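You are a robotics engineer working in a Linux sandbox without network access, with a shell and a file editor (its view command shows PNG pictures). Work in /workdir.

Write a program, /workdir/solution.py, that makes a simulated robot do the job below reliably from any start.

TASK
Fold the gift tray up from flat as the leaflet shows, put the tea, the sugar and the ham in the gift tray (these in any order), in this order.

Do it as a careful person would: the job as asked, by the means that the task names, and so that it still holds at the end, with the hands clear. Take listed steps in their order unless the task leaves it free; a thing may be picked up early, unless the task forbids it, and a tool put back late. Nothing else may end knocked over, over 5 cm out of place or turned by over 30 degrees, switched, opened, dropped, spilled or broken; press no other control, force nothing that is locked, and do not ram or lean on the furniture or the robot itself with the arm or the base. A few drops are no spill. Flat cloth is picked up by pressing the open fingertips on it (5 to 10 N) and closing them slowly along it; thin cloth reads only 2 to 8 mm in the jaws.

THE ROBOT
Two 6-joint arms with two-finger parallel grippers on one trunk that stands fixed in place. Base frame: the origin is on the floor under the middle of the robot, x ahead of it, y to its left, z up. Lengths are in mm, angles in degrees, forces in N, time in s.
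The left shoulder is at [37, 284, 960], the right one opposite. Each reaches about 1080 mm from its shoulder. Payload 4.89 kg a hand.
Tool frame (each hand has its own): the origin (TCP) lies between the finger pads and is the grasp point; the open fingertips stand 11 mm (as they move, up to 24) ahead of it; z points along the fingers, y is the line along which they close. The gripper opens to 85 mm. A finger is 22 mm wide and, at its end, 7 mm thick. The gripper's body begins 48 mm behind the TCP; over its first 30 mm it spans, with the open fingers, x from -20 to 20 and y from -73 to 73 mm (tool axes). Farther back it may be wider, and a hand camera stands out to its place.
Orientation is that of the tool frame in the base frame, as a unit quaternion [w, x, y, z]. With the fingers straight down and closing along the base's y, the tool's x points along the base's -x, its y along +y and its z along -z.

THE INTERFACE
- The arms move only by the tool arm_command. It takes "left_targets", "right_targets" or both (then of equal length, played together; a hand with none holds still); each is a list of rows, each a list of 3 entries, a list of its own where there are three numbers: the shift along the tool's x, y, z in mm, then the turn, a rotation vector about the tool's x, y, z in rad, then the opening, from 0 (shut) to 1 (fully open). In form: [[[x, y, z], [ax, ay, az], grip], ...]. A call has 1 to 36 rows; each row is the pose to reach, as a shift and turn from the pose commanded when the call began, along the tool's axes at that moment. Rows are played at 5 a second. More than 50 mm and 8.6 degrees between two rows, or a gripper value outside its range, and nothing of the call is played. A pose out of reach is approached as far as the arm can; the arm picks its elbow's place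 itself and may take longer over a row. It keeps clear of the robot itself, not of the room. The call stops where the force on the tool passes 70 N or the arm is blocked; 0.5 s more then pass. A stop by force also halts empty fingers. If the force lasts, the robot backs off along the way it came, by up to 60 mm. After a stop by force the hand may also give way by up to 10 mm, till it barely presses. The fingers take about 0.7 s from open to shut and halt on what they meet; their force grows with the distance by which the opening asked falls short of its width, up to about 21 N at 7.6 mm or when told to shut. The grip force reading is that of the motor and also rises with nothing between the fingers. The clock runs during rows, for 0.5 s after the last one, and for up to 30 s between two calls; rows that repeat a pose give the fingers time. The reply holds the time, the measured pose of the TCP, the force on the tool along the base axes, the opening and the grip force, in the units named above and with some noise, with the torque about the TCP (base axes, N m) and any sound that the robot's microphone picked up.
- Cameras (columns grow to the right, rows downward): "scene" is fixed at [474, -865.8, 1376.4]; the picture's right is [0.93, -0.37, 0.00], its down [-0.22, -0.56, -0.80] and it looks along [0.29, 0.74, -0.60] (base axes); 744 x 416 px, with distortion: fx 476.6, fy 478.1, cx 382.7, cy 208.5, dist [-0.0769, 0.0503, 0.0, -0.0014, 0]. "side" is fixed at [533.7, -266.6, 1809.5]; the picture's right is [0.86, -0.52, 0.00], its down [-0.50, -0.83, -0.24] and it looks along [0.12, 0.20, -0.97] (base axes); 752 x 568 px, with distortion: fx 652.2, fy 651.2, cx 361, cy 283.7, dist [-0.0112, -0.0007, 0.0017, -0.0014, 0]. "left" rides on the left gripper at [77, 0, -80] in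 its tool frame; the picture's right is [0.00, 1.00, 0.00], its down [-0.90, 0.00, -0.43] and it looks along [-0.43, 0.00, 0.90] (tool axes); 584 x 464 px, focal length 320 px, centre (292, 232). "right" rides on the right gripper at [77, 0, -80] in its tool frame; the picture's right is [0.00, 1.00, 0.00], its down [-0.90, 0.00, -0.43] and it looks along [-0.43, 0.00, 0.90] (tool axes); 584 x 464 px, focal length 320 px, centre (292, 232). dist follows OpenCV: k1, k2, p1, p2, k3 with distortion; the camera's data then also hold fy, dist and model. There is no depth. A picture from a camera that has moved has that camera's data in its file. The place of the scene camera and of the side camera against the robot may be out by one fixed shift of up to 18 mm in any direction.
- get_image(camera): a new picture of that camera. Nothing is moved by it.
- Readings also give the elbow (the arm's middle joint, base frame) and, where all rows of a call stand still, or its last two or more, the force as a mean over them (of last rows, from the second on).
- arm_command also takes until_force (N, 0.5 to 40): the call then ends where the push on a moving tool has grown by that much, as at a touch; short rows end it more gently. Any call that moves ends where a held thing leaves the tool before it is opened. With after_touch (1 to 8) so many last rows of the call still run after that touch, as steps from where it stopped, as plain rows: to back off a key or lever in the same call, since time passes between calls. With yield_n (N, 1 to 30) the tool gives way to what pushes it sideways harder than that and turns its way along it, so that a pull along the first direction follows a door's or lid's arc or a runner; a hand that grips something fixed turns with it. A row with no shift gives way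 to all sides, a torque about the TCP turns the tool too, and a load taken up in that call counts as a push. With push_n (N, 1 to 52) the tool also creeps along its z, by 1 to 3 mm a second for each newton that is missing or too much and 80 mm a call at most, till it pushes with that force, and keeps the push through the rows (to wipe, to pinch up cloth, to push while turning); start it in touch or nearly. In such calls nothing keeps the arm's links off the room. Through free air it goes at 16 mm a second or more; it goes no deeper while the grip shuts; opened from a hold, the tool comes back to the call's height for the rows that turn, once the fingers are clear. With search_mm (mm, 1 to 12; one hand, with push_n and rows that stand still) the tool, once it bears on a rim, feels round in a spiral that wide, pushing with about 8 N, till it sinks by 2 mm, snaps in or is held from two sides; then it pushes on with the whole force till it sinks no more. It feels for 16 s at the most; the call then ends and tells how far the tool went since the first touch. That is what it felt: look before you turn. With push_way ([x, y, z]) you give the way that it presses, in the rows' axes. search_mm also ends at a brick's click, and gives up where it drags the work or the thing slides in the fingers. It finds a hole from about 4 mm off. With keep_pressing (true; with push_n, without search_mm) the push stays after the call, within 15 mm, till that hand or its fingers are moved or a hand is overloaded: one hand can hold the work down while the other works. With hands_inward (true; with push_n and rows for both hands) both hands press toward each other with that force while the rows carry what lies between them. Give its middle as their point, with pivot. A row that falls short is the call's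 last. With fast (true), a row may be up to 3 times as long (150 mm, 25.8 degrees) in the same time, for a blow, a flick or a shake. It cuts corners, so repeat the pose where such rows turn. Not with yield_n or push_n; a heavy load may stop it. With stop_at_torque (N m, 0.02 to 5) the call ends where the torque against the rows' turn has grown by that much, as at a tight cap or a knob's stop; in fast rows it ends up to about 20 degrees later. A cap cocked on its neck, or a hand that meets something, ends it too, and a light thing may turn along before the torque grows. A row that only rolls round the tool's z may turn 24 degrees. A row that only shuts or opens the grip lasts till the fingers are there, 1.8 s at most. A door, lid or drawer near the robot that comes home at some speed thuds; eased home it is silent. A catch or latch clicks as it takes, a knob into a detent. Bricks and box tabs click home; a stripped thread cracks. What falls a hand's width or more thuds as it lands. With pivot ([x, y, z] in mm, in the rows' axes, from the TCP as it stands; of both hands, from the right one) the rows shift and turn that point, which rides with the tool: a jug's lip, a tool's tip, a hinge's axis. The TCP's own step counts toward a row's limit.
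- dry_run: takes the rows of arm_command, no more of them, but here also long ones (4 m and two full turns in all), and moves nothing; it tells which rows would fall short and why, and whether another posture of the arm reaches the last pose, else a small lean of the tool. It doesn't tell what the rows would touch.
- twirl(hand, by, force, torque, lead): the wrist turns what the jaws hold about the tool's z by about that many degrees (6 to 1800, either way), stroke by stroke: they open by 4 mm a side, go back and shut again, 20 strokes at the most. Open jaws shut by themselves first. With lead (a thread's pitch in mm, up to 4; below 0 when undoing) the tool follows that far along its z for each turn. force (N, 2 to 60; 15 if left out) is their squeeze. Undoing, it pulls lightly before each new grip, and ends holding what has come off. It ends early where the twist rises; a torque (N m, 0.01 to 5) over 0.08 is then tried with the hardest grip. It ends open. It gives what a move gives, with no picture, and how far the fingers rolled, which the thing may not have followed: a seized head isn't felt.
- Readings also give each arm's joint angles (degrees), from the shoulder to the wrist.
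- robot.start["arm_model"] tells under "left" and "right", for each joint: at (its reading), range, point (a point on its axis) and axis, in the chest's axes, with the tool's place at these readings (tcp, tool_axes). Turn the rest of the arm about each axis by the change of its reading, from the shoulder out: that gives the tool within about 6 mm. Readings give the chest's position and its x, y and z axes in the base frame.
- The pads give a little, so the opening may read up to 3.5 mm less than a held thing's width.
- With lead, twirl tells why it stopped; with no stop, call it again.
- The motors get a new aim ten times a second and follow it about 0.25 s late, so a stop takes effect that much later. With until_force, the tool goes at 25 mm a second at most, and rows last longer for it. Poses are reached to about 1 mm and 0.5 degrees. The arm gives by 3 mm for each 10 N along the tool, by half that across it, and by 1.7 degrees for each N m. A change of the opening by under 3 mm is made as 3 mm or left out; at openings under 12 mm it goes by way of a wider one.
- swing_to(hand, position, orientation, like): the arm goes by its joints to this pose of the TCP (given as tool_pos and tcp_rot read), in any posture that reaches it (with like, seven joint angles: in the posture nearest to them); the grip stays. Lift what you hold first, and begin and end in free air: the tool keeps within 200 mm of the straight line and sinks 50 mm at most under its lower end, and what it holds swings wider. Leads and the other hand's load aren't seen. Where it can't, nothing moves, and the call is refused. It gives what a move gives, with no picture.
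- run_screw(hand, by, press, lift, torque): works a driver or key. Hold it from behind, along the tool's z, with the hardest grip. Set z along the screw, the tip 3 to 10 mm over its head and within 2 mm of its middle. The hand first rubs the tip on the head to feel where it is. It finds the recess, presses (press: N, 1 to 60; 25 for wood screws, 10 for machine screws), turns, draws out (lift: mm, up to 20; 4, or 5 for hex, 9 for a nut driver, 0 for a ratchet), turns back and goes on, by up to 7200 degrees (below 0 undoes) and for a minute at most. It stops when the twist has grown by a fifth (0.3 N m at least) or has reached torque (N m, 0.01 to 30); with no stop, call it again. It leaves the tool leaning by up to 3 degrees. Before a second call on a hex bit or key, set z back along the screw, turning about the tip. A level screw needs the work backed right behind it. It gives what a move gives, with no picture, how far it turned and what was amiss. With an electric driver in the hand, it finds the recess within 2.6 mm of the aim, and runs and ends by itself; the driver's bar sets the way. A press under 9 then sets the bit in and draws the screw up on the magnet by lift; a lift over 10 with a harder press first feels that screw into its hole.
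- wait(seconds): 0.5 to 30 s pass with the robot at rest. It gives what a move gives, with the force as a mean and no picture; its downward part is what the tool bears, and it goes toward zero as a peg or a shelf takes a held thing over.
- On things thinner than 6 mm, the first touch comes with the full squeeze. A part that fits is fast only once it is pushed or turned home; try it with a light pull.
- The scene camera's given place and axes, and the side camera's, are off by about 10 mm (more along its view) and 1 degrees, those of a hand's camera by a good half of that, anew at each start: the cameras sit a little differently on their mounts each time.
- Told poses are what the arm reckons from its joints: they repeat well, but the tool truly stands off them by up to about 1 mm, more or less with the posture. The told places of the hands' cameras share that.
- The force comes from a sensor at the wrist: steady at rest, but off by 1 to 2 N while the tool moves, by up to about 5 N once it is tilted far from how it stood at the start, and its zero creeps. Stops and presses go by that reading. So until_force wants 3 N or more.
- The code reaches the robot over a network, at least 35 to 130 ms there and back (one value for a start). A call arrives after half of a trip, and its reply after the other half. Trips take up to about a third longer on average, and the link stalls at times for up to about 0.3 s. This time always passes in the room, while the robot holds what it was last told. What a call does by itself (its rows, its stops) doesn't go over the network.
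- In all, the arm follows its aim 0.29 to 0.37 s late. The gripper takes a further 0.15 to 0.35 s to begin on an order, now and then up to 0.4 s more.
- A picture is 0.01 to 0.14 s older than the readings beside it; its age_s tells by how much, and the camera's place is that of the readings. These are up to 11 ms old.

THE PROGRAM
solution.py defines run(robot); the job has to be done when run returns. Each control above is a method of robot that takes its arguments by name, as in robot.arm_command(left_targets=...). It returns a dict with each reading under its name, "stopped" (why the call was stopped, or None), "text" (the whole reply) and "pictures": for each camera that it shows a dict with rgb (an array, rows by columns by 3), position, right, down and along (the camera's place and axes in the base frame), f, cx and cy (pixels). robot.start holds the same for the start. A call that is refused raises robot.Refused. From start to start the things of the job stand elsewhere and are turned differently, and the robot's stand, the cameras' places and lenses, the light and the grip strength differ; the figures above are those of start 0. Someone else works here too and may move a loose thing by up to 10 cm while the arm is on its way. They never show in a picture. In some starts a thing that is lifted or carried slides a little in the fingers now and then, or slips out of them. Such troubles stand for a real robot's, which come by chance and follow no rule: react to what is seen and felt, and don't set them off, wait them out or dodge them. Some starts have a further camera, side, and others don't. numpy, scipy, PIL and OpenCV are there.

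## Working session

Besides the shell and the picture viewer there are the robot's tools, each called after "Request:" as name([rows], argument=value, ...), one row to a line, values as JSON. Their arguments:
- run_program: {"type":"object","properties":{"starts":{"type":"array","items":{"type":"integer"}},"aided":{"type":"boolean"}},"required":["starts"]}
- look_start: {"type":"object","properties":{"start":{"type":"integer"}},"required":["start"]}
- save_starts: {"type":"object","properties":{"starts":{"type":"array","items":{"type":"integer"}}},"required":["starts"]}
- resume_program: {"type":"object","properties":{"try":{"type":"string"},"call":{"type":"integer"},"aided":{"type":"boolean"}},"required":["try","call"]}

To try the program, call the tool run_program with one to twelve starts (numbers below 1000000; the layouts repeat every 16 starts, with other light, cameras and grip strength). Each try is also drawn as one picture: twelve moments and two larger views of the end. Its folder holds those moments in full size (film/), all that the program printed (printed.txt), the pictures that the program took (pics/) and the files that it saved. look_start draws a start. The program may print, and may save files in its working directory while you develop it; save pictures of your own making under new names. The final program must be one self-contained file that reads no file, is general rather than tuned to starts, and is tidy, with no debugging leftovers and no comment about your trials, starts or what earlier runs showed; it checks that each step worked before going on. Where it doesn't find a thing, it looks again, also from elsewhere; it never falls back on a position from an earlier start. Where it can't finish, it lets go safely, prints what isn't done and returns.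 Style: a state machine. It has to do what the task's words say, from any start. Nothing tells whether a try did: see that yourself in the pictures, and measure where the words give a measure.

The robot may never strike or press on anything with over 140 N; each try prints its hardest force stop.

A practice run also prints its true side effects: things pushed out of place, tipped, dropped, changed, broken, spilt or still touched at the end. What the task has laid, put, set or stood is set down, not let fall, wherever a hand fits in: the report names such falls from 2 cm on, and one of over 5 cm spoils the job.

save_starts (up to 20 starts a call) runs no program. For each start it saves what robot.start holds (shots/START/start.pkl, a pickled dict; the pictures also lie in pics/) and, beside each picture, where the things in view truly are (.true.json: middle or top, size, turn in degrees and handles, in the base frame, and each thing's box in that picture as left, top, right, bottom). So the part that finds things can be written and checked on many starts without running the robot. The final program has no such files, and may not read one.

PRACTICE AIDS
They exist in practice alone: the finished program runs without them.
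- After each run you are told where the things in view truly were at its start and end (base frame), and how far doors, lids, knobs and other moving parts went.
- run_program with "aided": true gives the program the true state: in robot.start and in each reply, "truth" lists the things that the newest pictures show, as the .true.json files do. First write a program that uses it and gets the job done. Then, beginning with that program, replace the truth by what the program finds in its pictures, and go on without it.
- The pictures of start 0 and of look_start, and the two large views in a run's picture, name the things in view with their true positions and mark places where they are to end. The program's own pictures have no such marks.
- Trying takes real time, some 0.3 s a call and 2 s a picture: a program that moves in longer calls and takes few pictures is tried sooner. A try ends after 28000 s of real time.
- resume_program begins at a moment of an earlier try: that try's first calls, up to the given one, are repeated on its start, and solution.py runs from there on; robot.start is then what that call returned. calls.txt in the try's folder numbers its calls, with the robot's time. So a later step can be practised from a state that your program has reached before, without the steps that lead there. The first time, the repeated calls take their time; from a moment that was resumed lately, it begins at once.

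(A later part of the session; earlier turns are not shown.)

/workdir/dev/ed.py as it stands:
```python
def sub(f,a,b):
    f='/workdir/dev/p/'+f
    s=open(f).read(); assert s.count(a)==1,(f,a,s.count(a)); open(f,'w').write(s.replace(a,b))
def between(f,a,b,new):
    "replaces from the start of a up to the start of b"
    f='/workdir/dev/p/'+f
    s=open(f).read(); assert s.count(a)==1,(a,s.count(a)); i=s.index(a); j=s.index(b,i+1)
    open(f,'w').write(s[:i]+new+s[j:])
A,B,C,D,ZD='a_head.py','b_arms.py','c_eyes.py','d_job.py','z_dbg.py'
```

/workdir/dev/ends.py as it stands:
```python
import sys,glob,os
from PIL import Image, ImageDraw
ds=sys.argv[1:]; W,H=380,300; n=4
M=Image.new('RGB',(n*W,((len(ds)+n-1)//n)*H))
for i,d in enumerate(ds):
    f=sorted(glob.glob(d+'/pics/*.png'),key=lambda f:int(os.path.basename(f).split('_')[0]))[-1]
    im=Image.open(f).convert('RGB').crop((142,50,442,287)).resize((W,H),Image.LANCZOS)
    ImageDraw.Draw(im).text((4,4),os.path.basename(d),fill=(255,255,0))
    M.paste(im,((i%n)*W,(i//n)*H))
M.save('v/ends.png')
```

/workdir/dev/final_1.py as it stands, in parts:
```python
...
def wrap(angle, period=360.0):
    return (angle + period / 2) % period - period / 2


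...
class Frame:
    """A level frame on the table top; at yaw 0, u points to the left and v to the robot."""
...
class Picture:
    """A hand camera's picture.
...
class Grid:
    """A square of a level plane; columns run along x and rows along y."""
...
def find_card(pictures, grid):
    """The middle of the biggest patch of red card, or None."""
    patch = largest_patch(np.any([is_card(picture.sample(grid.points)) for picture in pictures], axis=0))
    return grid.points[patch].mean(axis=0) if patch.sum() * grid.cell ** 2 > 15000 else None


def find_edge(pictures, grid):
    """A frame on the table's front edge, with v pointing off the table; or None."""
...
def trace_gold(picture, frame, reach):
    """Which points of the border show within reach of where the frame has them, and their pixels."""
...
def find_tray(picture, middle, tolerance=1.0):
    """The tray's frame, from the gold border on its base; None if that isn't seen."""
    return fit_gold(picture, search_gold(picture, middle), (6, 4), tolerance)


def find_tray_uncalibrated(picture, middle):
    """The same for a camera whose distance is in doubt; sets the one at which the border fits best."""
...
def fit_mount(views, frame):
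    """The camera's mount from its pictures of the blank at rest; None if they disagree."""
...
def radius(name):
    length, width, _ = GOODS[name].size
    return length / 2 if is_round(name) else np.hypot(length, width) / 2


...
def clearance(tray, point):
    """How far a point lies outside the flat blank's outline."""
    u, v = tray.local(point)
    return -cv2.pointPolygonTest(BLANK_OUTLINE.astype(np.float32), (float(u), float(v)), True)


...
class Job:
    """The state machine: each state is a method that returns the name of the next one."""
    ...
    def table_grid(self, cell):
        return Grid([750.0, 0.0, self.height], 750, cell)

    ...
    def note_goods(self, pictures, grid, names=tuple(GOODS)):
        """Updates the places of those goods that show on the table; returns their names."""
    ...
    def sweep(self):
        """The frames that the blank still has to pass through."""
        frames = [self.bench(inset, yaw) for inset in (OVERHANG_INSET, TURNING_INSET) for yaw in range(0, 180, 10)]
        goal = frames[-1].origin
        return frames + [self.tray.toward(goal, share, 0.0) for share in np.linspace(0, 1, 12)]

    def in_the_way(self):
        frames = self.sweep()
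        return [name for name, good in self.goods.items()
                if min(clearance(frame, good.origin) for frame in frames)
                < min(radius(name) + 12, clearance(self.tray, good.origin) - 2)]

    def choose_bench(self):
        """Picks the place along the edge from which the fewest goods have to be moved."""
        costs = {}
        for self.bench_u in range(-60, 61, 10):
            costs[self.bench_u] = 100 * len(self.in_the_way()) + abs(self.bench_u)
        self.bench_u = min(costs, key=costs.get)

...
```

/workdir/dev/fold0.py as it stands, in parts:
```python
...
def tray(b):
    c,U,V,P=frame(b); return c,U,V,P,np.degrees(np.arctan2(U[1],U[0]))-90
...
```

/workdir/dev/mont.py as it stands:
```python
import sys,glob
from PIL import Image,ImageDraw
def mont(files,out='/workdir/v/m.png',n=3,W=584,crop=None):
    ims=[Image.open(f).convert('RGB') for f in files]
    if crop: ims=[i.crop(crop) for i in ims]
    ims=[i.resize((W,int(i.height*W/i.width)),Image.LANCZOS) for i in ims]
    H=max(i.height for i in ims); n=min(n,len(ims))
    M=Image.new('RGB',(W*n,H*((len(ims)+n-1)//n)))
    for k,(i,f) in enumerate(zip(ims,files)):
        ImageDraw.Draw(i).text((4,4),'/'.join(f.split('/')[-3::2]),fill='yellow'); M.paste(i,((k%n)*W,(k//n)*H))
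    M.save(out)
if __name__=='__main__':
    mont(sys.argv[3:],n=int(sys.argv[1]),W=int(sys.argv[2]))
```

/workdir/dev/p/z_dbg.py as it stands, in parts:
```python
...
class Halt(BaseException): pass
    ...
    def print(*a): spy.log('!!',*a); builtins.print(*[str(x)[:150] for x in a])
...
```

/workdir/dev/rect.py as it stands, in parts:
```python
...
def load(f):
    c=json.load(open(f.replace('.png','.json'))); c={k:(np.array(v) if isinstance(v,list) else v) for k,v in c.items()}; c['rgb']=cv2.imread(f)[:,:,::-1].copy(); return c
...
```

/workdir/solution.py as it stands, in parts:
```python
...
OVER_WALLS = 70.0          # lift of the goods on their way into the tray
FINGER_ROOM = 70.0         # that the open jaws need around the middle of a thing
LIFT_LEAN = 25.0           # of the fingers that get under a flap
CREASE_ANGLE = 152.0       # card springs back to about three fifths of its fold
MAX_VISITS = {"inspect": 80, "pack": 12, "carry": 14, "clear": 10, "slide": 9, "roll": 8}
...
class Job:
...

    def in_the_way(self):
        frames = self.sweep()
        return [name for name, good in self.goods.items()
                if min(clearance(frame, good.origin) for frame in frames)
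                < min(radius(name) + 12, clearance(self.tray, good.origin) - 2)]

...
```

```bash
cd /workdir; cat dev/p/c_eyes.py; cat dev/p/z_dbg.py; cat dev/mk.sh dev/res.sh
```

```text
# ---------------------------------------------------------------------------------- sight

class Picture:
    """A hand camera's picture.

    Its colours are kept as tints: log red/green and log blue/green, less those of the
    table top, which takes out the light and the camera's cast.  The mount is the
    camera's error (shift and rotation vector in its own axes), found by calibration.
    """

    def __init__(self, data, mount):
        self.told_position = np.array(data["position"], float)
        self.told_axes = np.column_stack([data["right"], data["down"], data["along"]])
        self.focal, self.centre = data["f"], np.array([data["cx"], data["cy"]], float)
        self.set_mount(mount)
        log = np.log(cv2.GaussianBlur(np.asarray(data["rgb"], np.float32), (0, 0), 0.7) + 4)
        tint = np.dstack([log[..., 0] - log[..., 1], log[..., 2] - log[..., 1], log[..., 1]])
        green = (tint[..., 0] < -0.02) & (tint[..., 0] > -0.35) & (tint[..., 1] < -0.1)
        if green.mean() < 0.01:
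            raise Setback("the table isn't in view")
        self.tint = tint - np.median(tint[green], axis=0)

    def set_mount(self, mount):
        self.position = self.told_position + self.told_axes @ mount[:3]
        self.axes = self.told_axes @ Rotation.from_rotvec(np.radians(mount[3:])).as_matrix()

    def project(self, points):
        seen = (points - self.position) @ self.axes
        return self.centre + self.focal * seen[..., :2] / np.maximum(seen[..., 2:], 1.0)

    def on_plane(self, pixels, height):
        rays = np.column_stack([(pixels - self.centre) / self.focal, np.ones(len(pixels))]) @ self.axes.T
        return self.position + rays * (height - self.position[2]) / rays[:, 2:]

    def sample(self, points):
        """The tints at a two-dimensional array of points; NaN outside the picture."""
        pixels = self.project(points).astype(np.float32)
        return cv2.remap(self.tint, pixels[..., 0], pixels[..., 1], cv2.INTER_LINEAR,
                         borderValue=(np.nan,) * 3)


class Grid:
    """A square of a level plane; columns run along x and rows along y."""

    def __init__(self, middle, half_size, cell):
        self.cell = cell
        self.corner = np.array(middle, float) - half_size * (X + Y)
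        steps = np.arange(0, 2 * half_size, cell)
        self.points = self.corner + steps[None, :, None] * X + steps[:, None, None] * Y

    def point(self, column, row):
        return self.corner + self.cell * (column * X + row * Y)


def is_card(tint):
    return tint[..., 0] > 0.7


def is_table(tint):
    return (abs(tint[..., 0]) < 0.07) & (abs(tint[..., 1]) < 0.09)


def is_floor(tint):
    return (tint[..., 0] > 0.25) & (tint[..., 0] < 0.6) & (tint[..., 1] > -0.14)


def disc(radius):
    return cv2.getStructuringElement(cv2.MORPH_ELLIPSE, (2 * int(radius) + 1,) * 2)


def largest_patch(mask):
    _, labels, stats, _ = cv2.connectedComponentsWithStats(mask.astype(np.uint8))
    if len(stats) < 2:
        return np.zeros_like(mask, bool)
    return labels == 1 + np.argmax(stats[1:, cv2.CC_STAT_AREA])


def table_height(pictures):
    """The height at which the pictures agree best on where the card lies."""
    middle = np.mean([picture.position for picture in pictures], axis=0)

    def agreement(height):
        grid = Grid([middle[0] + 200, middle[1], height], 500, 5)
        tints = [picture.sample(grid.points) for picture in pictures]
        card = sum(is_card(tint).astype(int) for tint in tints)
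        table = sum(is_table(tint).astype(int) for tint in tints)
        agreed = np.sum(card * (card - 1) / 2)
        return agreed / (agreed + np.sum(card * table) + 100)

    height = max(np.arange(middle[2] - 700, middle[2] - 250, 5), key=agreement)
    return height if agreement(height) > 0.5 else None


def find_card(pictures, grid):
    """The middle of the biggest patch of red card, or None."""
    patch = largest_patch(np.any([is_card(picture.sample(grid.points)) for picture in pictures], axis=0))
    return grid.points[patch].mean(axis=0) if patch.sum() * grid.cell ** 2 > 15000 else None


def find_edge(pictures, grid):
    """A frame on the table's front edge, with v pointing off the table; or None."""
    points = []
    for picture in pictures:
        tint = picture.sample(grid.points)
        table = cv2.blur(is_table(tint).astype(np.float32), (9, 1))
        floor = cv2.blur(is_floor(tint).astype(np.float32), (9, 1))
        step = np.minimum(table[:, 12:], floor[:, :-12])
        for row in np.flatnonzero(step.max(axis=1) > 0.7):
            columns = np.flatnonzero(step[row] > 0.7)
            points.append(grid.point(columns[columns < columns[0] + 12].mean() + 6, row))
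    if len(points) * grid.cell < 100:
        return None
    x, y = np.array(points)[:, :2].T
    line = least_squares(lambda p: np.r_[p[0] + p[1] * y - x, 300 * p[1]], [np.median(x), 0.0],
                         loss="cauchy", f_scale=3.0).x
    return Frame([line[0], 0.0, grid.corner[2]], -np.degrees(np.arctan(line[1])))


def gold_line():
    """Points (u, v) along the gold border printed on the base, and its normal at each."""
    points, normals = [], []
    for sign in (1, -1):
        for u in np.linspace(-GOLD_U + 8, GOLD_U - 8, 32):
            points.append((u, sign * GOLD_V))
            normals.append((0, sign))
        for v in np.linspace(-GOLD_V + 8, GOLD_V - 8, 20):
            points.append((sign * GOLD_U, v))
            normals.append((sign, 0))
    return np.array(points), np.array(normals, float)


GOLD_POINTS, GOLD_NORMALS = gold_line()


def search_gold(picture, middle):
    """The rough frame of the gold border somewhere around a point of the table top."""
    grid = Grid(middle + CARD * Z, 260, 1.0)
    red = np.nan_to_num(picture.sample(grid.points)[..., 0])
    ground = cv2.morphologyEx(red, cv2.MORPH_CLOSE, disc(3))
    lines = np.clip((ground - red - 0.08) / 0.15, 0, 1) * (ground > 0.75)
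    lines = cv2.GaussianBlur(lines.astype(np.float32), (0, 0), 2.0)[::2, ::2]
    best = (-1.0, None)
    for yaw in range(-90, 90, 2):
        spots = np.round(Frame(0 * Z, yaw).at(*GOLD_POINTS.T)[:, :2] / 2).astype(int) + 52
        stencil = np.zeros((105, 105), np.float32)
        stencil[spots[:, 1], spots[:, 0]] = 1
        _, score, _, (column, row) = cv2.minMaxLoc(cv2.matchTemplate(lines, stencil, cv2.TM_CCORR))
        if score > best[0]:
            best = score, Frame(grid.point(2 * (column + 52), 2 * (row + 52)) - CARD * Z, yaw)
    return best[1]


def trace_gold(picture, frame, reach):
    """Which points of the border show within reach of where the frame has them, and their pixels."""
    across = np.arange(-reach - 3, reach + 3.1, 0.5)
    spots = GOLD_POINTS[:, None] + across[:, None] * GOLD_NORMALS[:, None]
    red = np.nan_to_num(picture.sample(frame.at(spots[..., 0], spots[..., 1], CARD))[..., 0])
    ground = np.minimum(red[:, :-12], red[:, 12:])
    dip = np.where(ground > 0.75, ground - red[:, 6:-6], 0)
    which = np.flatnonzero(dip.max(axis=1) > 0.12)
    peak = dip[which].argmax(axis=1)[:, None]
    weight = np.clip(dip[which] - dip[which].max(axis=1, keepdims=True) / 2, 0, None)
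    weight *= abs(np.arange(dip.shape[1]) - peak) <= 4
    offset = weight @ across[6:-6] / weight.sum(axis=1)
    found = GOLD_POINTS[which] + offset[:, None] * GOLD_NORMALS[which]
    return which, picture.project(frame.at(*found.T, CARD))


def gold_misfit(picture, frame, which, pixels):
    seen = np.column_stack(frame.local(picture.on_plane(pixels, frame.origin[2] + CARD)))
    return np.sum((seen - GOLD_POINTS[which]) * GOLD_NORMALS[which], axis=1)


def fit_gold(picture, frame, reaches, tolerance=1.0):
    """A rough frame made exact by the gold border; None if too little of that is seen."""
    height = frame.origin[2]
    for reach in reaches:
        which, pixels = trace_gold(picture, frame, reach)
        if len(which) < 30:
            return None
        fit = least_squares(lambda p: gold_misfit(picture, Frame([p[0], p[1], height], p[2]), which, pixels),
                            [*frame.origin[:2], frame.yaw], loss="soft_l1", f_scale=tolerance / 2)
        frame = Frame([*fit.x[:2], height], wrap(fit.x[2], 180))
    normals = GOLD_NORMALS[which][abs(fit.fun) < tolerance]
    return frame if len(normals) >= 35 and np.count_nonzero(normals, axis=0).min() >= 8 else None


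def shows_gold(pictures, frame):
    """Whether close-up pictures show both the sides and the ends of the border where the frame has it."""
    normals = np.vstack([GOLD_NORMALS[trace_gold(picture, frame, 5)[0]] for picture in pictures])
    return np.count_nonzero(normals, axis=0).min() >= 10


def find_tray(picture, middle, tolerance=1.0):
    """The tray's frame, from the gold border on its base; None if that isn't seen."""
    return fit_gold(picture, search_gold(picture, middle), (6, 4), tolerance)


def find_tray_uncalibrated(picture, middle):
    """The same for a camera whose distance is in doubt; sets the one at which the border fits best."""
    def try_depth(depth):
        picture.set_mount(np.array([0, 0, depth, 0, 0, 0]))
        frame = find_tray(picture, middle, 2.0)
        return frame, frame and np.sum(abs(gold_misfit(picture, frame, *trace_gold(picture, frame, 4))) < 1.0)

    return try_depth(max(range(-40, 41, 8), key=lambda depth: try_depth(depth)[1] or 0))[0]


def fit_mount(views, frame):
    """The camera's mount from its pictures of the blank at rest; None if they disagree."""
    def misfits(p):
        for picture, trace in views:
            picture.set_mount(p[:6])
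            yield gold_misfit(picture, Frame([p[6], p[7], frame.origin[2]], p[8]), *trace)

    slack = np.array([6.0, 6.0, 10.0, 0.7, 0.7, 0.7])
    fit = least_squares(lambda p: np.concatenate([*misfits(p), p[:6] / slack]),
                        np.r_[np.zeros(6), frame.origin[:2], frame.yaw], loss="soft_l1", f_scale=0.7)
    worst = max(np.percentile(abs(misfit), 75) for misfit in misfits(fit.x))
    return fit.x[:6] if worst < 1.0 and np.all(abs(fit.x[:6]) < 4 * slack) else None


# An end's three hinges (outer wall, wall top, inner wall) in each of its states.
END_SHAPES = ([("flat", (0, 0, 0))]
              + [("flat" if a < 25 else "raised", (a, 2, 2)) for a in range(10, 80, 5)]
              + [("loose", (a, 45, 55)) for a in range(45, 76, 5)]
              + [("rolled", (90, 90, 90))])
Folds = namedtuple("Folds", "walls ears ends")
FOLDED = Folds({FRONT: 90, BACK: 90}, {(end, side): 90 for end in (1, -1) for side in (FRONT, BACK)},
               {1: END_SHAPES[-1], -1: END_SHAPES[-1]})


def wall_axes(frame, side, angle):
    """The directions up a long wall and square to it, toward the tray's inside."""
    return side * cos(angle) * frame.V + sin(angle) * Z, cos(angle) * Z - side * sin(angle) * frame.V


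def ear_corners(frame, folds, end, side):
    up, inward = wall_axes(frame, side, folds.walls[side])
    along = end * cos(folds.ears[end, side]) * frame.U + sin(folds.ears[end, side]) * inward
    return frame.at(end * EAR_U, side * BASE_V, CARD / 2) + EAR_OUTLINE @ np.array([along, up])


def panels(frame, folds):
    """The corners of every panel of the tray."""
    yield frame.at(BASE_U * np.array([1, 1, -1, -1]), BASE_V * np.array([1, -1, -1, 1]), CARD / 2)
    for side, angle in folds.walls.items():
        feet = frame.at(np.array([EAR_U, -EAR_U]), side * BASE_V, CARD / 2)
        yield np.vstack([feet, feet[::-1] + WALL * wall_axes(frame, side, angle)[0]])
    for end, side in folds.ears:
        yield ear_corners(frame, folds, end, side)
    for end, (_, hinges) in folds.ends.items():
        foot = frame.at(end * BASE_U, 0, CARD / 2)
        for angle, length, half in zip(np.cumsum(hinges), (WALL, WALL_TOP, INNER_WALL), (67.5, 65, 62)):
            head = foot + length * (end * cos(angle) * frame.U + sin(angle) * Z)
            yield np.array([foot, foot, head, head]) + half * np.outer([1, -1, -1, 1], frame.V)
            foot = head


def outline(picture, frame, folds):
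    """The pixels that the tray would cover."""
    mask = np.zeros(picture.tint.shape[:2], np.uint8)
    for corners in panels(frame, folds):
        cv2.fillConvexPoly(mask, np.round(8 * picture.project(corners)).astype(np.int32), 1, shift=3)
    return mask.astype(bool)


def card_evidence(picture):
    """One where the picture shows card, minus one where it shows table or floor, else zero."""
    return is_card(picture.tint).astype(np.float32) - (is_table(picture.tint) | is_floor(picture.tint))


def follow_folded_tray(picture, frame):
    """The folded tray's frame, from its outline near the given one; None if that doesn't fit."""
    card = card_evidence(picture)

    def fit(candidate):
        return np.sum(card, where=outline(picture, candidate, FOLDED))

    for step in (32, 16, 8, 4, 2, 1, 0.5):
        while True:
            moves = [Frame(frame.at(step * u, step * v), frame.yaw + step * turn / 2)
                     for u, v, turn in np.vstack([np.zeros(3), np.eye(3), -np.eye(3)])]
            frame = max(moves, key=fit)
            if frame is moves[0]:
                break
    covered = card[outline(picture, frame, FOLDED)]
    if covered.size < 10000 or np.mean(covered > 0) < 0.25 or np.mean(covered < 0) > 0.2:
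        return None
    return fit_gold(picture, frame, (8, 4)) or Frame(frame.origin, wrap(frame.yaw, 180))


def measure_folds(picture, frame):
    """The hinge angles that fit the picture best: the red outline, and the ears' pale cut edges."""
    card = card_evidence(picture)
    pale = cv2.morphologyEx(picture.tint[..., 0], cv2.MORPH_BLACKHAT, disc(5))
    pale = cv2.GaussianBlur(np.clip(pale - 0.15, 0, 0.4), (0, 0), 1.5)
    folds = Folds({FRONT: 45, BACK: 45}, dict.fromkeys(FOLDED.ears, 0), dict.fromkeys(FOLDED.ends, END_SHAPES[0]))

    def outline_fit(_):
        return np.sum(card, where=outline(picture, frame, folds))

    def cut_edge_fit(key):
        tip, bend, root = ear_corners(frame, folds, *key)[2:]
        edge = picture.project(np.vstack([np.linspace(tip, bend, 8), np.linspace(bend, root, 12)[:8]]))
        return np.percentile(cv2.remap(pale, *edge.T[..., None].astype(np.float32), cv2.INTER_LINEAR), 30)

    def choose(part, key, choices, fit):
        scores = []
        for part[key] in choices:
            scores.append(fit(key))
        part[key] = choices[int(np.argmax(scores))]
        return max(scores)

    for _ in range(2):
        for side in folds.walls:
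            choose(folds.walls, side, range(0, 101, 2), outline_fit)
        for end in folds.ends:
            choose(folds.ends, end, END_SHAPES, outline_fit)
        for key in folds.ears:
            if folds.ends[key[0]][0] in ("loose", "rolled"):
                folds.ears[key] = 90
            elif choose(folds.ears, key, range(40, 121, 4), cut_edge_fit) < 0.07:
                choose(folds.ears, key, range(-60, 40, 4), outline_fit)
    return folds


def is_round(name):
    return GOODS[name].size[0] == GOODS[name].size[1]


def radius(name):
    length, width, _ = GOODS[name].size
    return length / 2 if is_round(name) else np.hypot(length, width) / 2


def goods_mask(picture, name, grid):
    """Where on the grid the top of that thing shows, with its print filled in."""
    kind = GOODS[name]
    tint = picture.sample(grid.points + kind.size[2] * Z)
    mask = np.all(abs(tint[..., :2] - kind.tint) < kind.spread, axis=-1) & (tint[..., 2] > kind.darkest)
    mask = cv2.medianBlur(mask.astype(np.uint8), 3)
    mask = cv2.morphologyEx(mask, cv2.MORPH_CLOSE, disc(max(1, 3 / grid.cell)))
    contours, _ = cv2.findContours(mask, cv2.RETR_EXTERNAL, cv2.CHAIN_APPROX_SIMPLE)
    cv2.drawContours(mask, contours, -1, 1, cv2.FILLED)
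    return cv2.morphologyEx(mask, cv2.MORPH_OPEN, disc(6 / grid.cell))


def shows_in_tray(picture, name, frame):
    grid = Grid(frame.origin + CARD * Z, 130, 1.0)
    u, v = frame.local(grid.points)
    area = np.sum(goods_mask(picture, name, grid), where=(abs(u) < BASE_U - 8) & (abs(v) < BASE_V - 2))
    return area > 0.3 * np.prod(GOODS[name].size[:2])


def stands_on_table(picture, name, frame):
    """Whether table top shows around that thing, as it wouldn't around a patch of wall or leaflet."""
    circle = [heading(angle) for angle in range(0, 360, 10)]
    ring = frame.origin + np.multiply.outer(radius(name) + np.array([10, 20]), circle)
    return np.mean(is_table(picture.sample(ring))) > 0.3


def find_goods(picture, name, grid):
    """Every (misfit, frame) at which the picture shows that thing; u runs along its length."""
    length, width, height = GOODS[name].size
    mask = goods_mask(picture, name, grid)
    found = []
    for contour in cv2.findContours(mask, cv2.RETR_EXTERNAL, cv2.CHAIN_APPROX_SIMPLE)[0]:
        middle, sides, angle = cv2.minAreaRect(contour)
        for quarter in (0, 1):
            frame = Frame(grid.point(*middle), wrap(angle + 90 * quarter - 90, 180))
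            seen = (np.roll(sides, quarter) + 1) * grid.cell
            camera = np.array(frame.local(picture.position))
            slant = height / (picture.position[2] - frame.origin[2])
            flank = np.clip(abs(camera) - seen / 2, 0, None) * slant
            misfit = np.abs(seen - flank - (length, width)).max()
            if misfit < 14:
                found.append((misfit, Frame(frame.at(*(-np.sign(camera) * flank / 2)), frame.yaw)))
    return found



# ======== development only ========
import pickle, traceback, builtins
np.set_printoptions(precision=1, suppress=True, linewidth=220)
class Spy:
    def __init__(s,r):
        s.r=r; s.start=r.start; s.Refused=r.Refused; s.n=0; s.truth={}; s.f=open('log.txt','w'); s.last=r.start; s.note(r.start); s.pics=[]
    def note(s,rep):
        for t in rep.get('truth') or []: s.truth[t['name']]=t
    def log(s,*a): builtins.print(*a,file=s.f,flush=True)
    def angles(s):
        if 'gift tray' not in s.truth: return ''
        g=lambda n:('%.0f'%s.truth['gift tray '+n]['now']) if 'gift tray '+n in s.truth else '?'
        T=s.truth['gift tray']
        return ' '.join(['w',g('back wall'),g('front wall'),*[f"|{e[0]} e {g(e+' back ear')} {g(e+' front ear')} o {g(e+' outer wall')} {g(e+' wall top')} {g(e+' inner wall')}" for e in HANDS],'|',*['%.0f'%v for v in T['centre']],str(T['yaw']),str(T['tilt'] or '')])
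    def call(s,name,**k):
        rep=getattr(s.r,name)(**k); s.n+=1; s.note(rep)
        if name!='get_image':
            s.last=rep
            hs=[h for h in HANDS if h+'_targets' in k]
            extra=[l for l in rep['text'].splitlines() if not l.startswith(('left_','right_','t:','chest','left joints','right joints','stopped','stops so far'))]
            s.log(f"    {s.n} t{rep['t']:.0f}",*[f"{h[0]}{len(k[h+'_targets'])} {np.array(rep[h+'_tool_pos'])} F{np.array(rep[h+'_ft_force'])} w{rep[h+'_width']}" for h in hs],*[f'{a}={b}' for a,b in k.items() if a in('until_force','push_n')],(rep['stopped'] or '')[:90],*extra,s.angles())
        else:
            s.log(f"    {s.n} picture {k['camera']}"); s.pics.append((s.n,k['camera'],{a:b for a,b in rep['pictures'][k['camera']].items() if a!='rgb'},dict(s.truth)))
        return rep
    def arm_command(s,**k): return s.call('arm_command',**k)
    def get_image(s,**k): return s.call('get_image',**k)
    def wait(s,**k): return s.call('wait',**k)
    def dry_run(s,**k): return s.r.dry_run(**k)
STOP_AT=None
class Halt(BaseException): pass
def spy_states(job,spy):
    for name in ('survey','calibrate','inspect','clear','slide','carry','long_wall','ears','outer_wall','roll','seat','pack'):
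        if not hasattr(job,name): continue
        def w(f=getattr(job,name),name=name):
            pass
            spy.log(f'>> {name} (after call {spy.n})')
            saved[spy.n]=(name,freeze({k:v for k,v in job.__dict__.items() if k not in('robot','arms','survey_pictures') and not callable(v)}),freeze(job.arms.aim))
            if name==STOP_AT: raise Halt()
            r=f()
            if name in('inspect','calibrate','survey'):
                F=job.folds
                spy.log(f'== {name}: tray',job.tray.origin,round(job.tray.yaw,1),'edge',round(job.edge.origin[0]),round(job.edge.yaw,1),'u',job.bench_u,
                        '' if F is None else f'w {list(F.walls.values())} e {list(F.ears.values())} {[(v[0],v[1][0]) for v in F.ends.values()]}',{n:(g.origin[:2].round().tolist(),round(g.yaw)) for n,g in job.goods.items()} if name=='calibrate' or len(job.locked)==2 else '',job.mount if name=='calibrate' else '','->',r,'\n      truth',spy.angles())
            return r
        setattr(job,name,w)
saved={}
def freeze(v):
    if isinstance(v,Frame): return ('#F',v.origin.tolist(),float(v.yaw))
    if isinstance(v,Pose): return ('#P',*[freeze(x) for x in v])
    if isinstance(v,Folds): return ('#O',*[freeze(x) for x in v])
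    if isinstance(v,np.ndarray): return ('#A',v.tolist())
    if isinstance(v,Counter): return ('#C',dict(v))
    if isinstance(v,set): return set(v)
    if isinstance(v,dict): return {k:freeze(x) for k,x in v.items()}
    if isinstance(v,(list,tuple)): return type(v)(freeze(x) for x in v)
    if isinstance(v,np.generic): return v.item()
    return v
def thaw(v):
    if isinstance(v,tuple) and v and isinstance(v[0],str) and v[0][0]=='#':
        return {'#F':lambda:Frame(v[1],v[2]),'#P':lambda:Pose(*map(thaw,v[1:])),'#O':lambda:Folds(*map(thaw,v[1:])),'#A':lambda:np.array(v[1]),'#C':lambda:Counter(v[1])}[v[0]]()
    if isinstance(v,dict): return {k:thaw(x) for k,x in v.items()}
    if isinstance(v,(list,tuple)): return type(v)(thaw(x) for x in v)
    return v
RESUME=None
def tweak(job): pass
def run(robot):
    global print
    spy=Spy(robot)
    def print(*a): spy.log('!!',*a); builtins.print(*[str(x)[:150] for x in a])
    job=Job(spy); state='survey'
    if RESUME:
        spy.n,state,d,aim=RESUME; job.__dict__.update(thaw(d)); job.arms.aim=thaw(aim) if aim else job.arms.aim
        job.visits[state]-=1
    state=tweak(job) or state
    spy_states(job,spy)
    try: job.run(state)
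    except Halt: pass
    except Exception: spy.log(traceback.format_exc()); raise
    finally:
        pickle.dump((spy.pics,job.mount,job.height),open('pics.pkl','wb')); open('states.txt','w').write(repr(saved))
#!/bin/bash
cd /workdir/dev/p; cat a_head.py b_arms.py c_eyes.py d_job.py "$@" > /workdir/solution.py; python3 -m py_compile /workdir/solution.py
#!/bin/bash
# res.sh TRY CALL [extra files]  : dev build that resumes at a saved state
cd /workdir; t=$1; c=$2; shift; shift
python3 - <<P
d=eval(open('runs/$t/states.txt').read())
open('dev/p/y_res.py','w').write('RESUME='+repr(($c,*d[$c]))+'\n')
print(d[$c][0])
P
dev/mk.sh z_dbg.py y_res.py "$@"
```

View /workdir/runs/058_start90013/film.png

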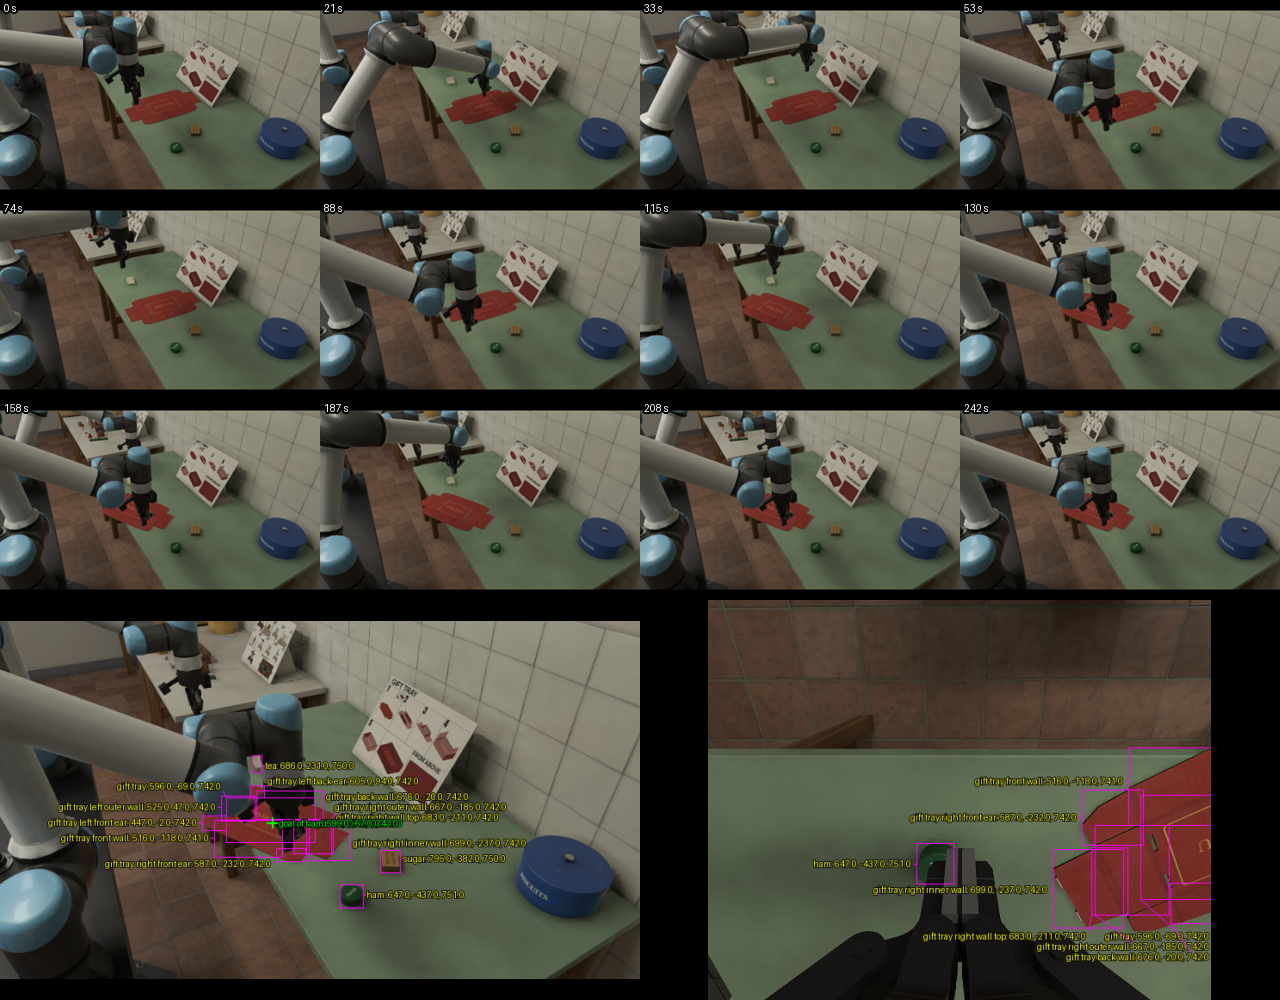

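```bash
cd /workdir; sed -n 322,341p dev/p/d_job.py; python3 dev/mont.py 3 580 runs/058_start90013/pics/{076_right,078_right,082_left,085_right,089_left,094_right}.png
```

```text
    def clear(self):
        """Sets one of the goods aside, out of the blank's way."""
        name = self.in_the_way()[0]
        hand = self.locate(name)
        if name in self.in_the_way():
            spot = self.free_spot(name, hand)
            grip = self.pick_up(name, hand)
            goal = within_reach(hand, grip._replace(position=grip.position + spot - self.goods[name].origin),
                                spot, grip.axes[:, 1])
            self.bring(name, hand, [raised(goal, 35)])
            self.set_down(name, hand, goal)
            self.goods[name] = Frame(spot, self.goods[name].yaw)
        return "inspect"

    def free_spot(self, name, hand):
        """The nearest bare piece of table that the blank won't sweep."""
        grid = self.table_grid(5.0)
        here = self.goods[name].origin
        bare = np.any([is_table(picture.sample(grid.points)) for picture in self.survey_pictures], axis=0)
        bare |= np.linalg.norm(grid.points - here, axis=-1) < radius(name) + 25
```

View /workdir/v/m.png

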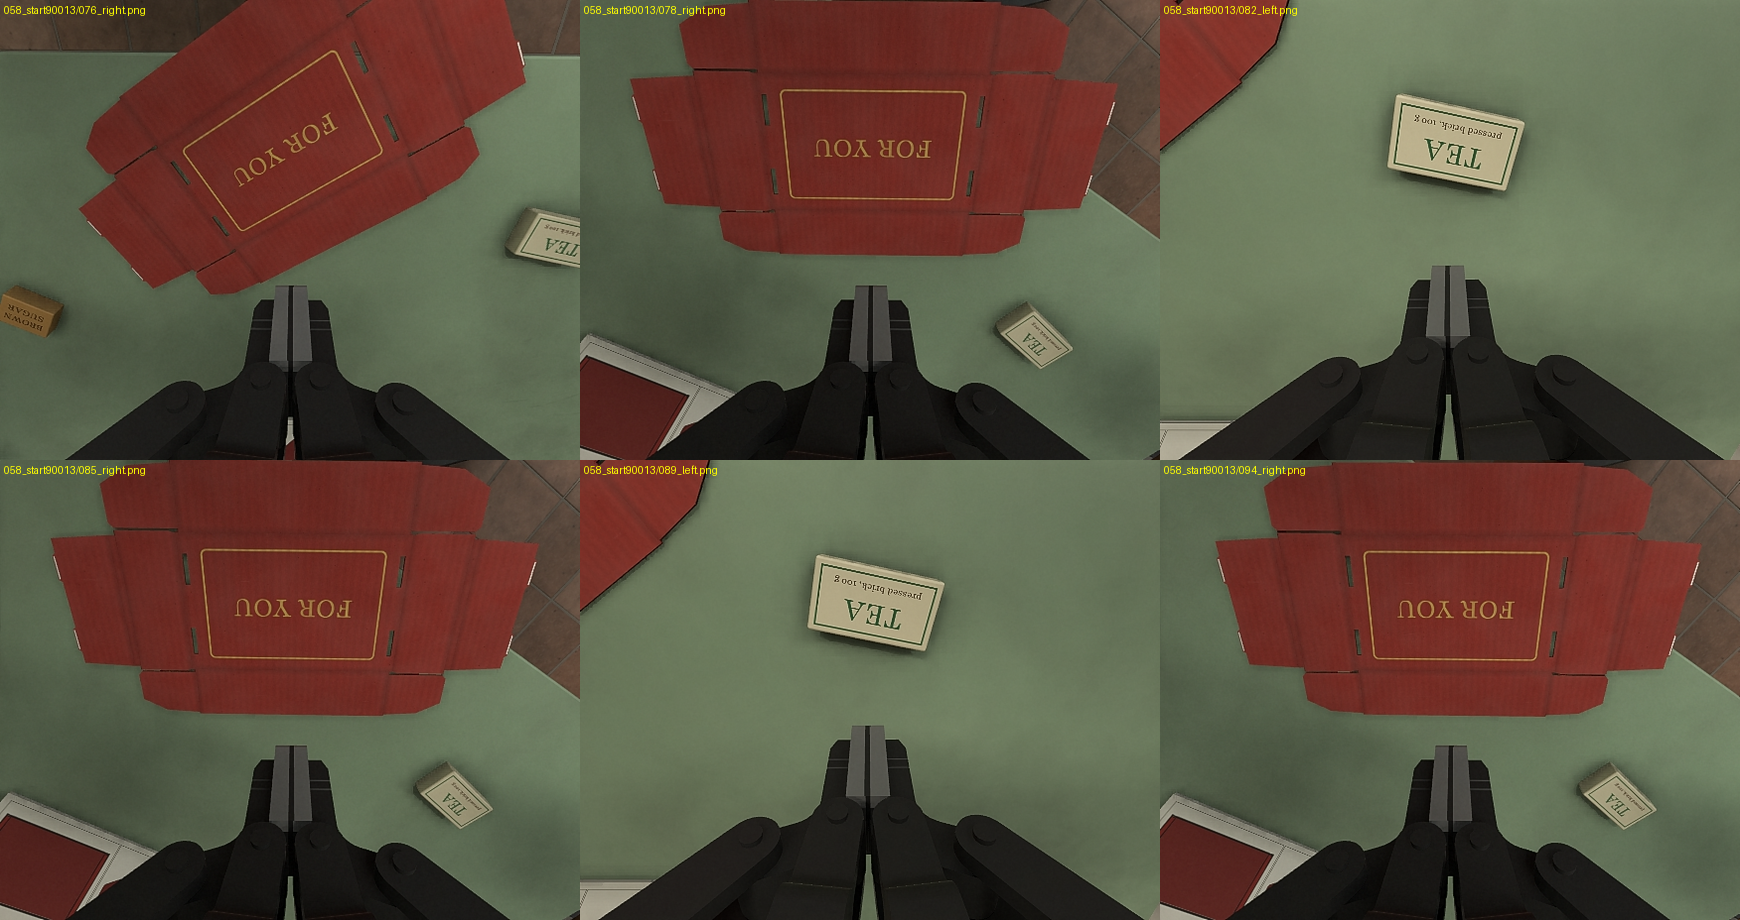

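```bash
cd /workdir; cat > dev/r13.py <<'E'
import sys,json,numpy as np
sys.path.insert(0,'/workdir/dev')
import importlib.util
spec=importlib.util.spec_from_file_location('s','/workdir/dev/final_1.py'); S=importlib.util.module_from_spec(spec); spec.loader.exec_module(S)
from PIL import Image
d='runs/058_start90013/pics/'
def pic(n,mount=np.zeros(6)):
    j=json.load(open(d+n+'.json')); j['rgb']=np.array(Image.open(d+n+'.png').convert('RGB'))
    return S.Picture(j,mount)
H=740.0
sv=[pic(n) for n in('002_left','003_right','005_left','006_right')]
mid=S.find_card(sv,S.Grid([750,0,H],750,4.0)); tray=S.Frame(mid,0)
mount={}
for hand,names in(('right',['022_right','025_right','028_right','032_right']),('left',['037_left','040_left','042_left','046_left'])):
    views=[]
    for n in names:
        p=pic(n); f=S.find_tray_uncalibrated(p,tray.origin)
        if f: tray=S.Frame(f.origin,tray.yaw+S.wrap(f.yaw-tray.yaw,180)); views.append((p,S.trace_gold(p,tray,4)))
    mount[hand]=S.fit_mount(views,tray); print(hand,mount[hand],tray.origin,tray.yaw)
class R: start=None
job=S.Job.__new__(S.Job); job.goods={}; job.height=H; job.locked=set(); job.tray=tray
sv=[pic(n,mount[n[4:]]) for n in('050_left','051_right','053_left','054_right')]
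job.edge=S.find_edge(sv,job.table_grid(3.0)); job.note_goods(sv,job.table_grid(2.0))
print({k:v.origin for k,v in job.goods.items()},job.edge.origin,job.edge.yaw)
def show(tag):
    fr=job.sweep(); g=job.goods['tea']
    print(tag,g.origin.round(1),round(min(S.clearance(f,g.origin) for f in fr),1),round(S.radius('tea')+12,1),job.in_the_way(),job.tray.origin.round(),round(job.tray.yaw))
p=pic('058_right',mount['right']); job.tray=S.find_tray(p,tray.origin); job.note_goods([p],S.Grid(job.tray.origin,330,1.5)); job.choose_bench(); print(job.bench_u); show('058')
for n in('078_right','082_left','085_right','089_left','094_right','097_left'):
    p=pic(n,mount[n[4:]])
    if 'right' in n:
        job.tray=S.find_tray(p,np.array([596,-69,H])); job.note_goods([p],S.Grid(job.tray.origin,330,1.5))
    else: job.note_goods([p],S.Grid(job.goods['tea'].origin,220,1.0),['tea'])
    show(n)
E
python3 dev/r13.py
```

```text
right [-0.16912326 -1.54725856  3.42677877  0.66341682 -0.08485692 -0.69242859] [ 763.30693794 -101.84814606  740.        ] 87.40899919158076
left [ 0.07875149  4.13774942  6.44938838 -0.06680049  0.55593809 -0.07054317] [ 764.15307975 -112.56824408  740.        ] 87.99022476157279
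{'tea': array([685.99971248, 230.20008198, 740.        ]), 'ham': array([ 648.15015936, -437.15006781,  740.        ]), 'sugar': array([ 796.2440451 , -382.35777227,  740.        ])} [505.22885164   0.         740.        ] 0.14628995324263797
-60
058 [686.  230.2 740. ] 63.2 62.6 [] [ 763. -108.  740.] 88
078_right [682.9 227.2 740. ] 59.7 62.6 ['tea'] [596. -69. 740.] 32
082_left [685.9 230.  740. ] 63.0 62.6 [] [596. -69. 740.] 32
085_right [682.7 226.3 740. ] 58.8 62.6 ['tea'] [595. -70. 740.] 32
089_left [685.8 230.2 740. ] 63.1 62.6 [] [595. -70. 740.] 32
094_right [683.1 227.4 740. ] 60.0 62.6 ['tea'] [596. -69. 740.] 32
097_left [686.1 230.1 740. ] 63.2 62.6 [] [596. -69. 740.] 32
```

```bash
cd /workdir/dev; python3 - <<'E'
from ed import *
sub(D,'''FINGER_ROOM = 70.0         # that the open jaws need around the middle of a thing
''','''FINGER_ROOM = 70.0         # that the open jaws need around the middle of a thing
SIGHT_DOUBT = 15.0         # by which two views may differ on where a thing lies
''')
sub(D,'''    def in_the_way(self):
        frames = self.sweep()
        return [name for name, good in self.goods.items()
                if min(clearance(frame, good.origin) for frame in frames)
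''','''    def in_the_way(self, doubt=0.0):
        """The goods that the blank would come too near, or within the doubt of that."""
        frames = self.sweep()
        return [name for name, good in self.goods.items()
                if min(clearance(frame, good.origin) for frame in frames) - doubt
''')
sub(D,'''        if name in self.in_the_way():
''','''        if name in self.in_the_way(SIGHT_DOUBT):
''')
E
cd ..; dev/mk.sh; diff dev/final_1.py solution.py; python3 dev/ends.py runs/058_*
```

```text
672a673
> SIGHT_DOUBT = 15.0         # by which two views may differ on where a thing lies
927c928,929
<     def in_the_way(self):
---
>     def in_the_way(self, doubt=0.0):
>         """The goods that the blank would come too near, or within the doubt of that."""
930c932
<                 if min(clearance(frame, good.origin) for frame in frames)
---
>                 if min(clearance(frame, good.origin) for frame in frames) - doubt
989c991
<         if name in self.in_the_way():
---
>         if name in self.in_the_way(SIGHT_DOUBT):
```

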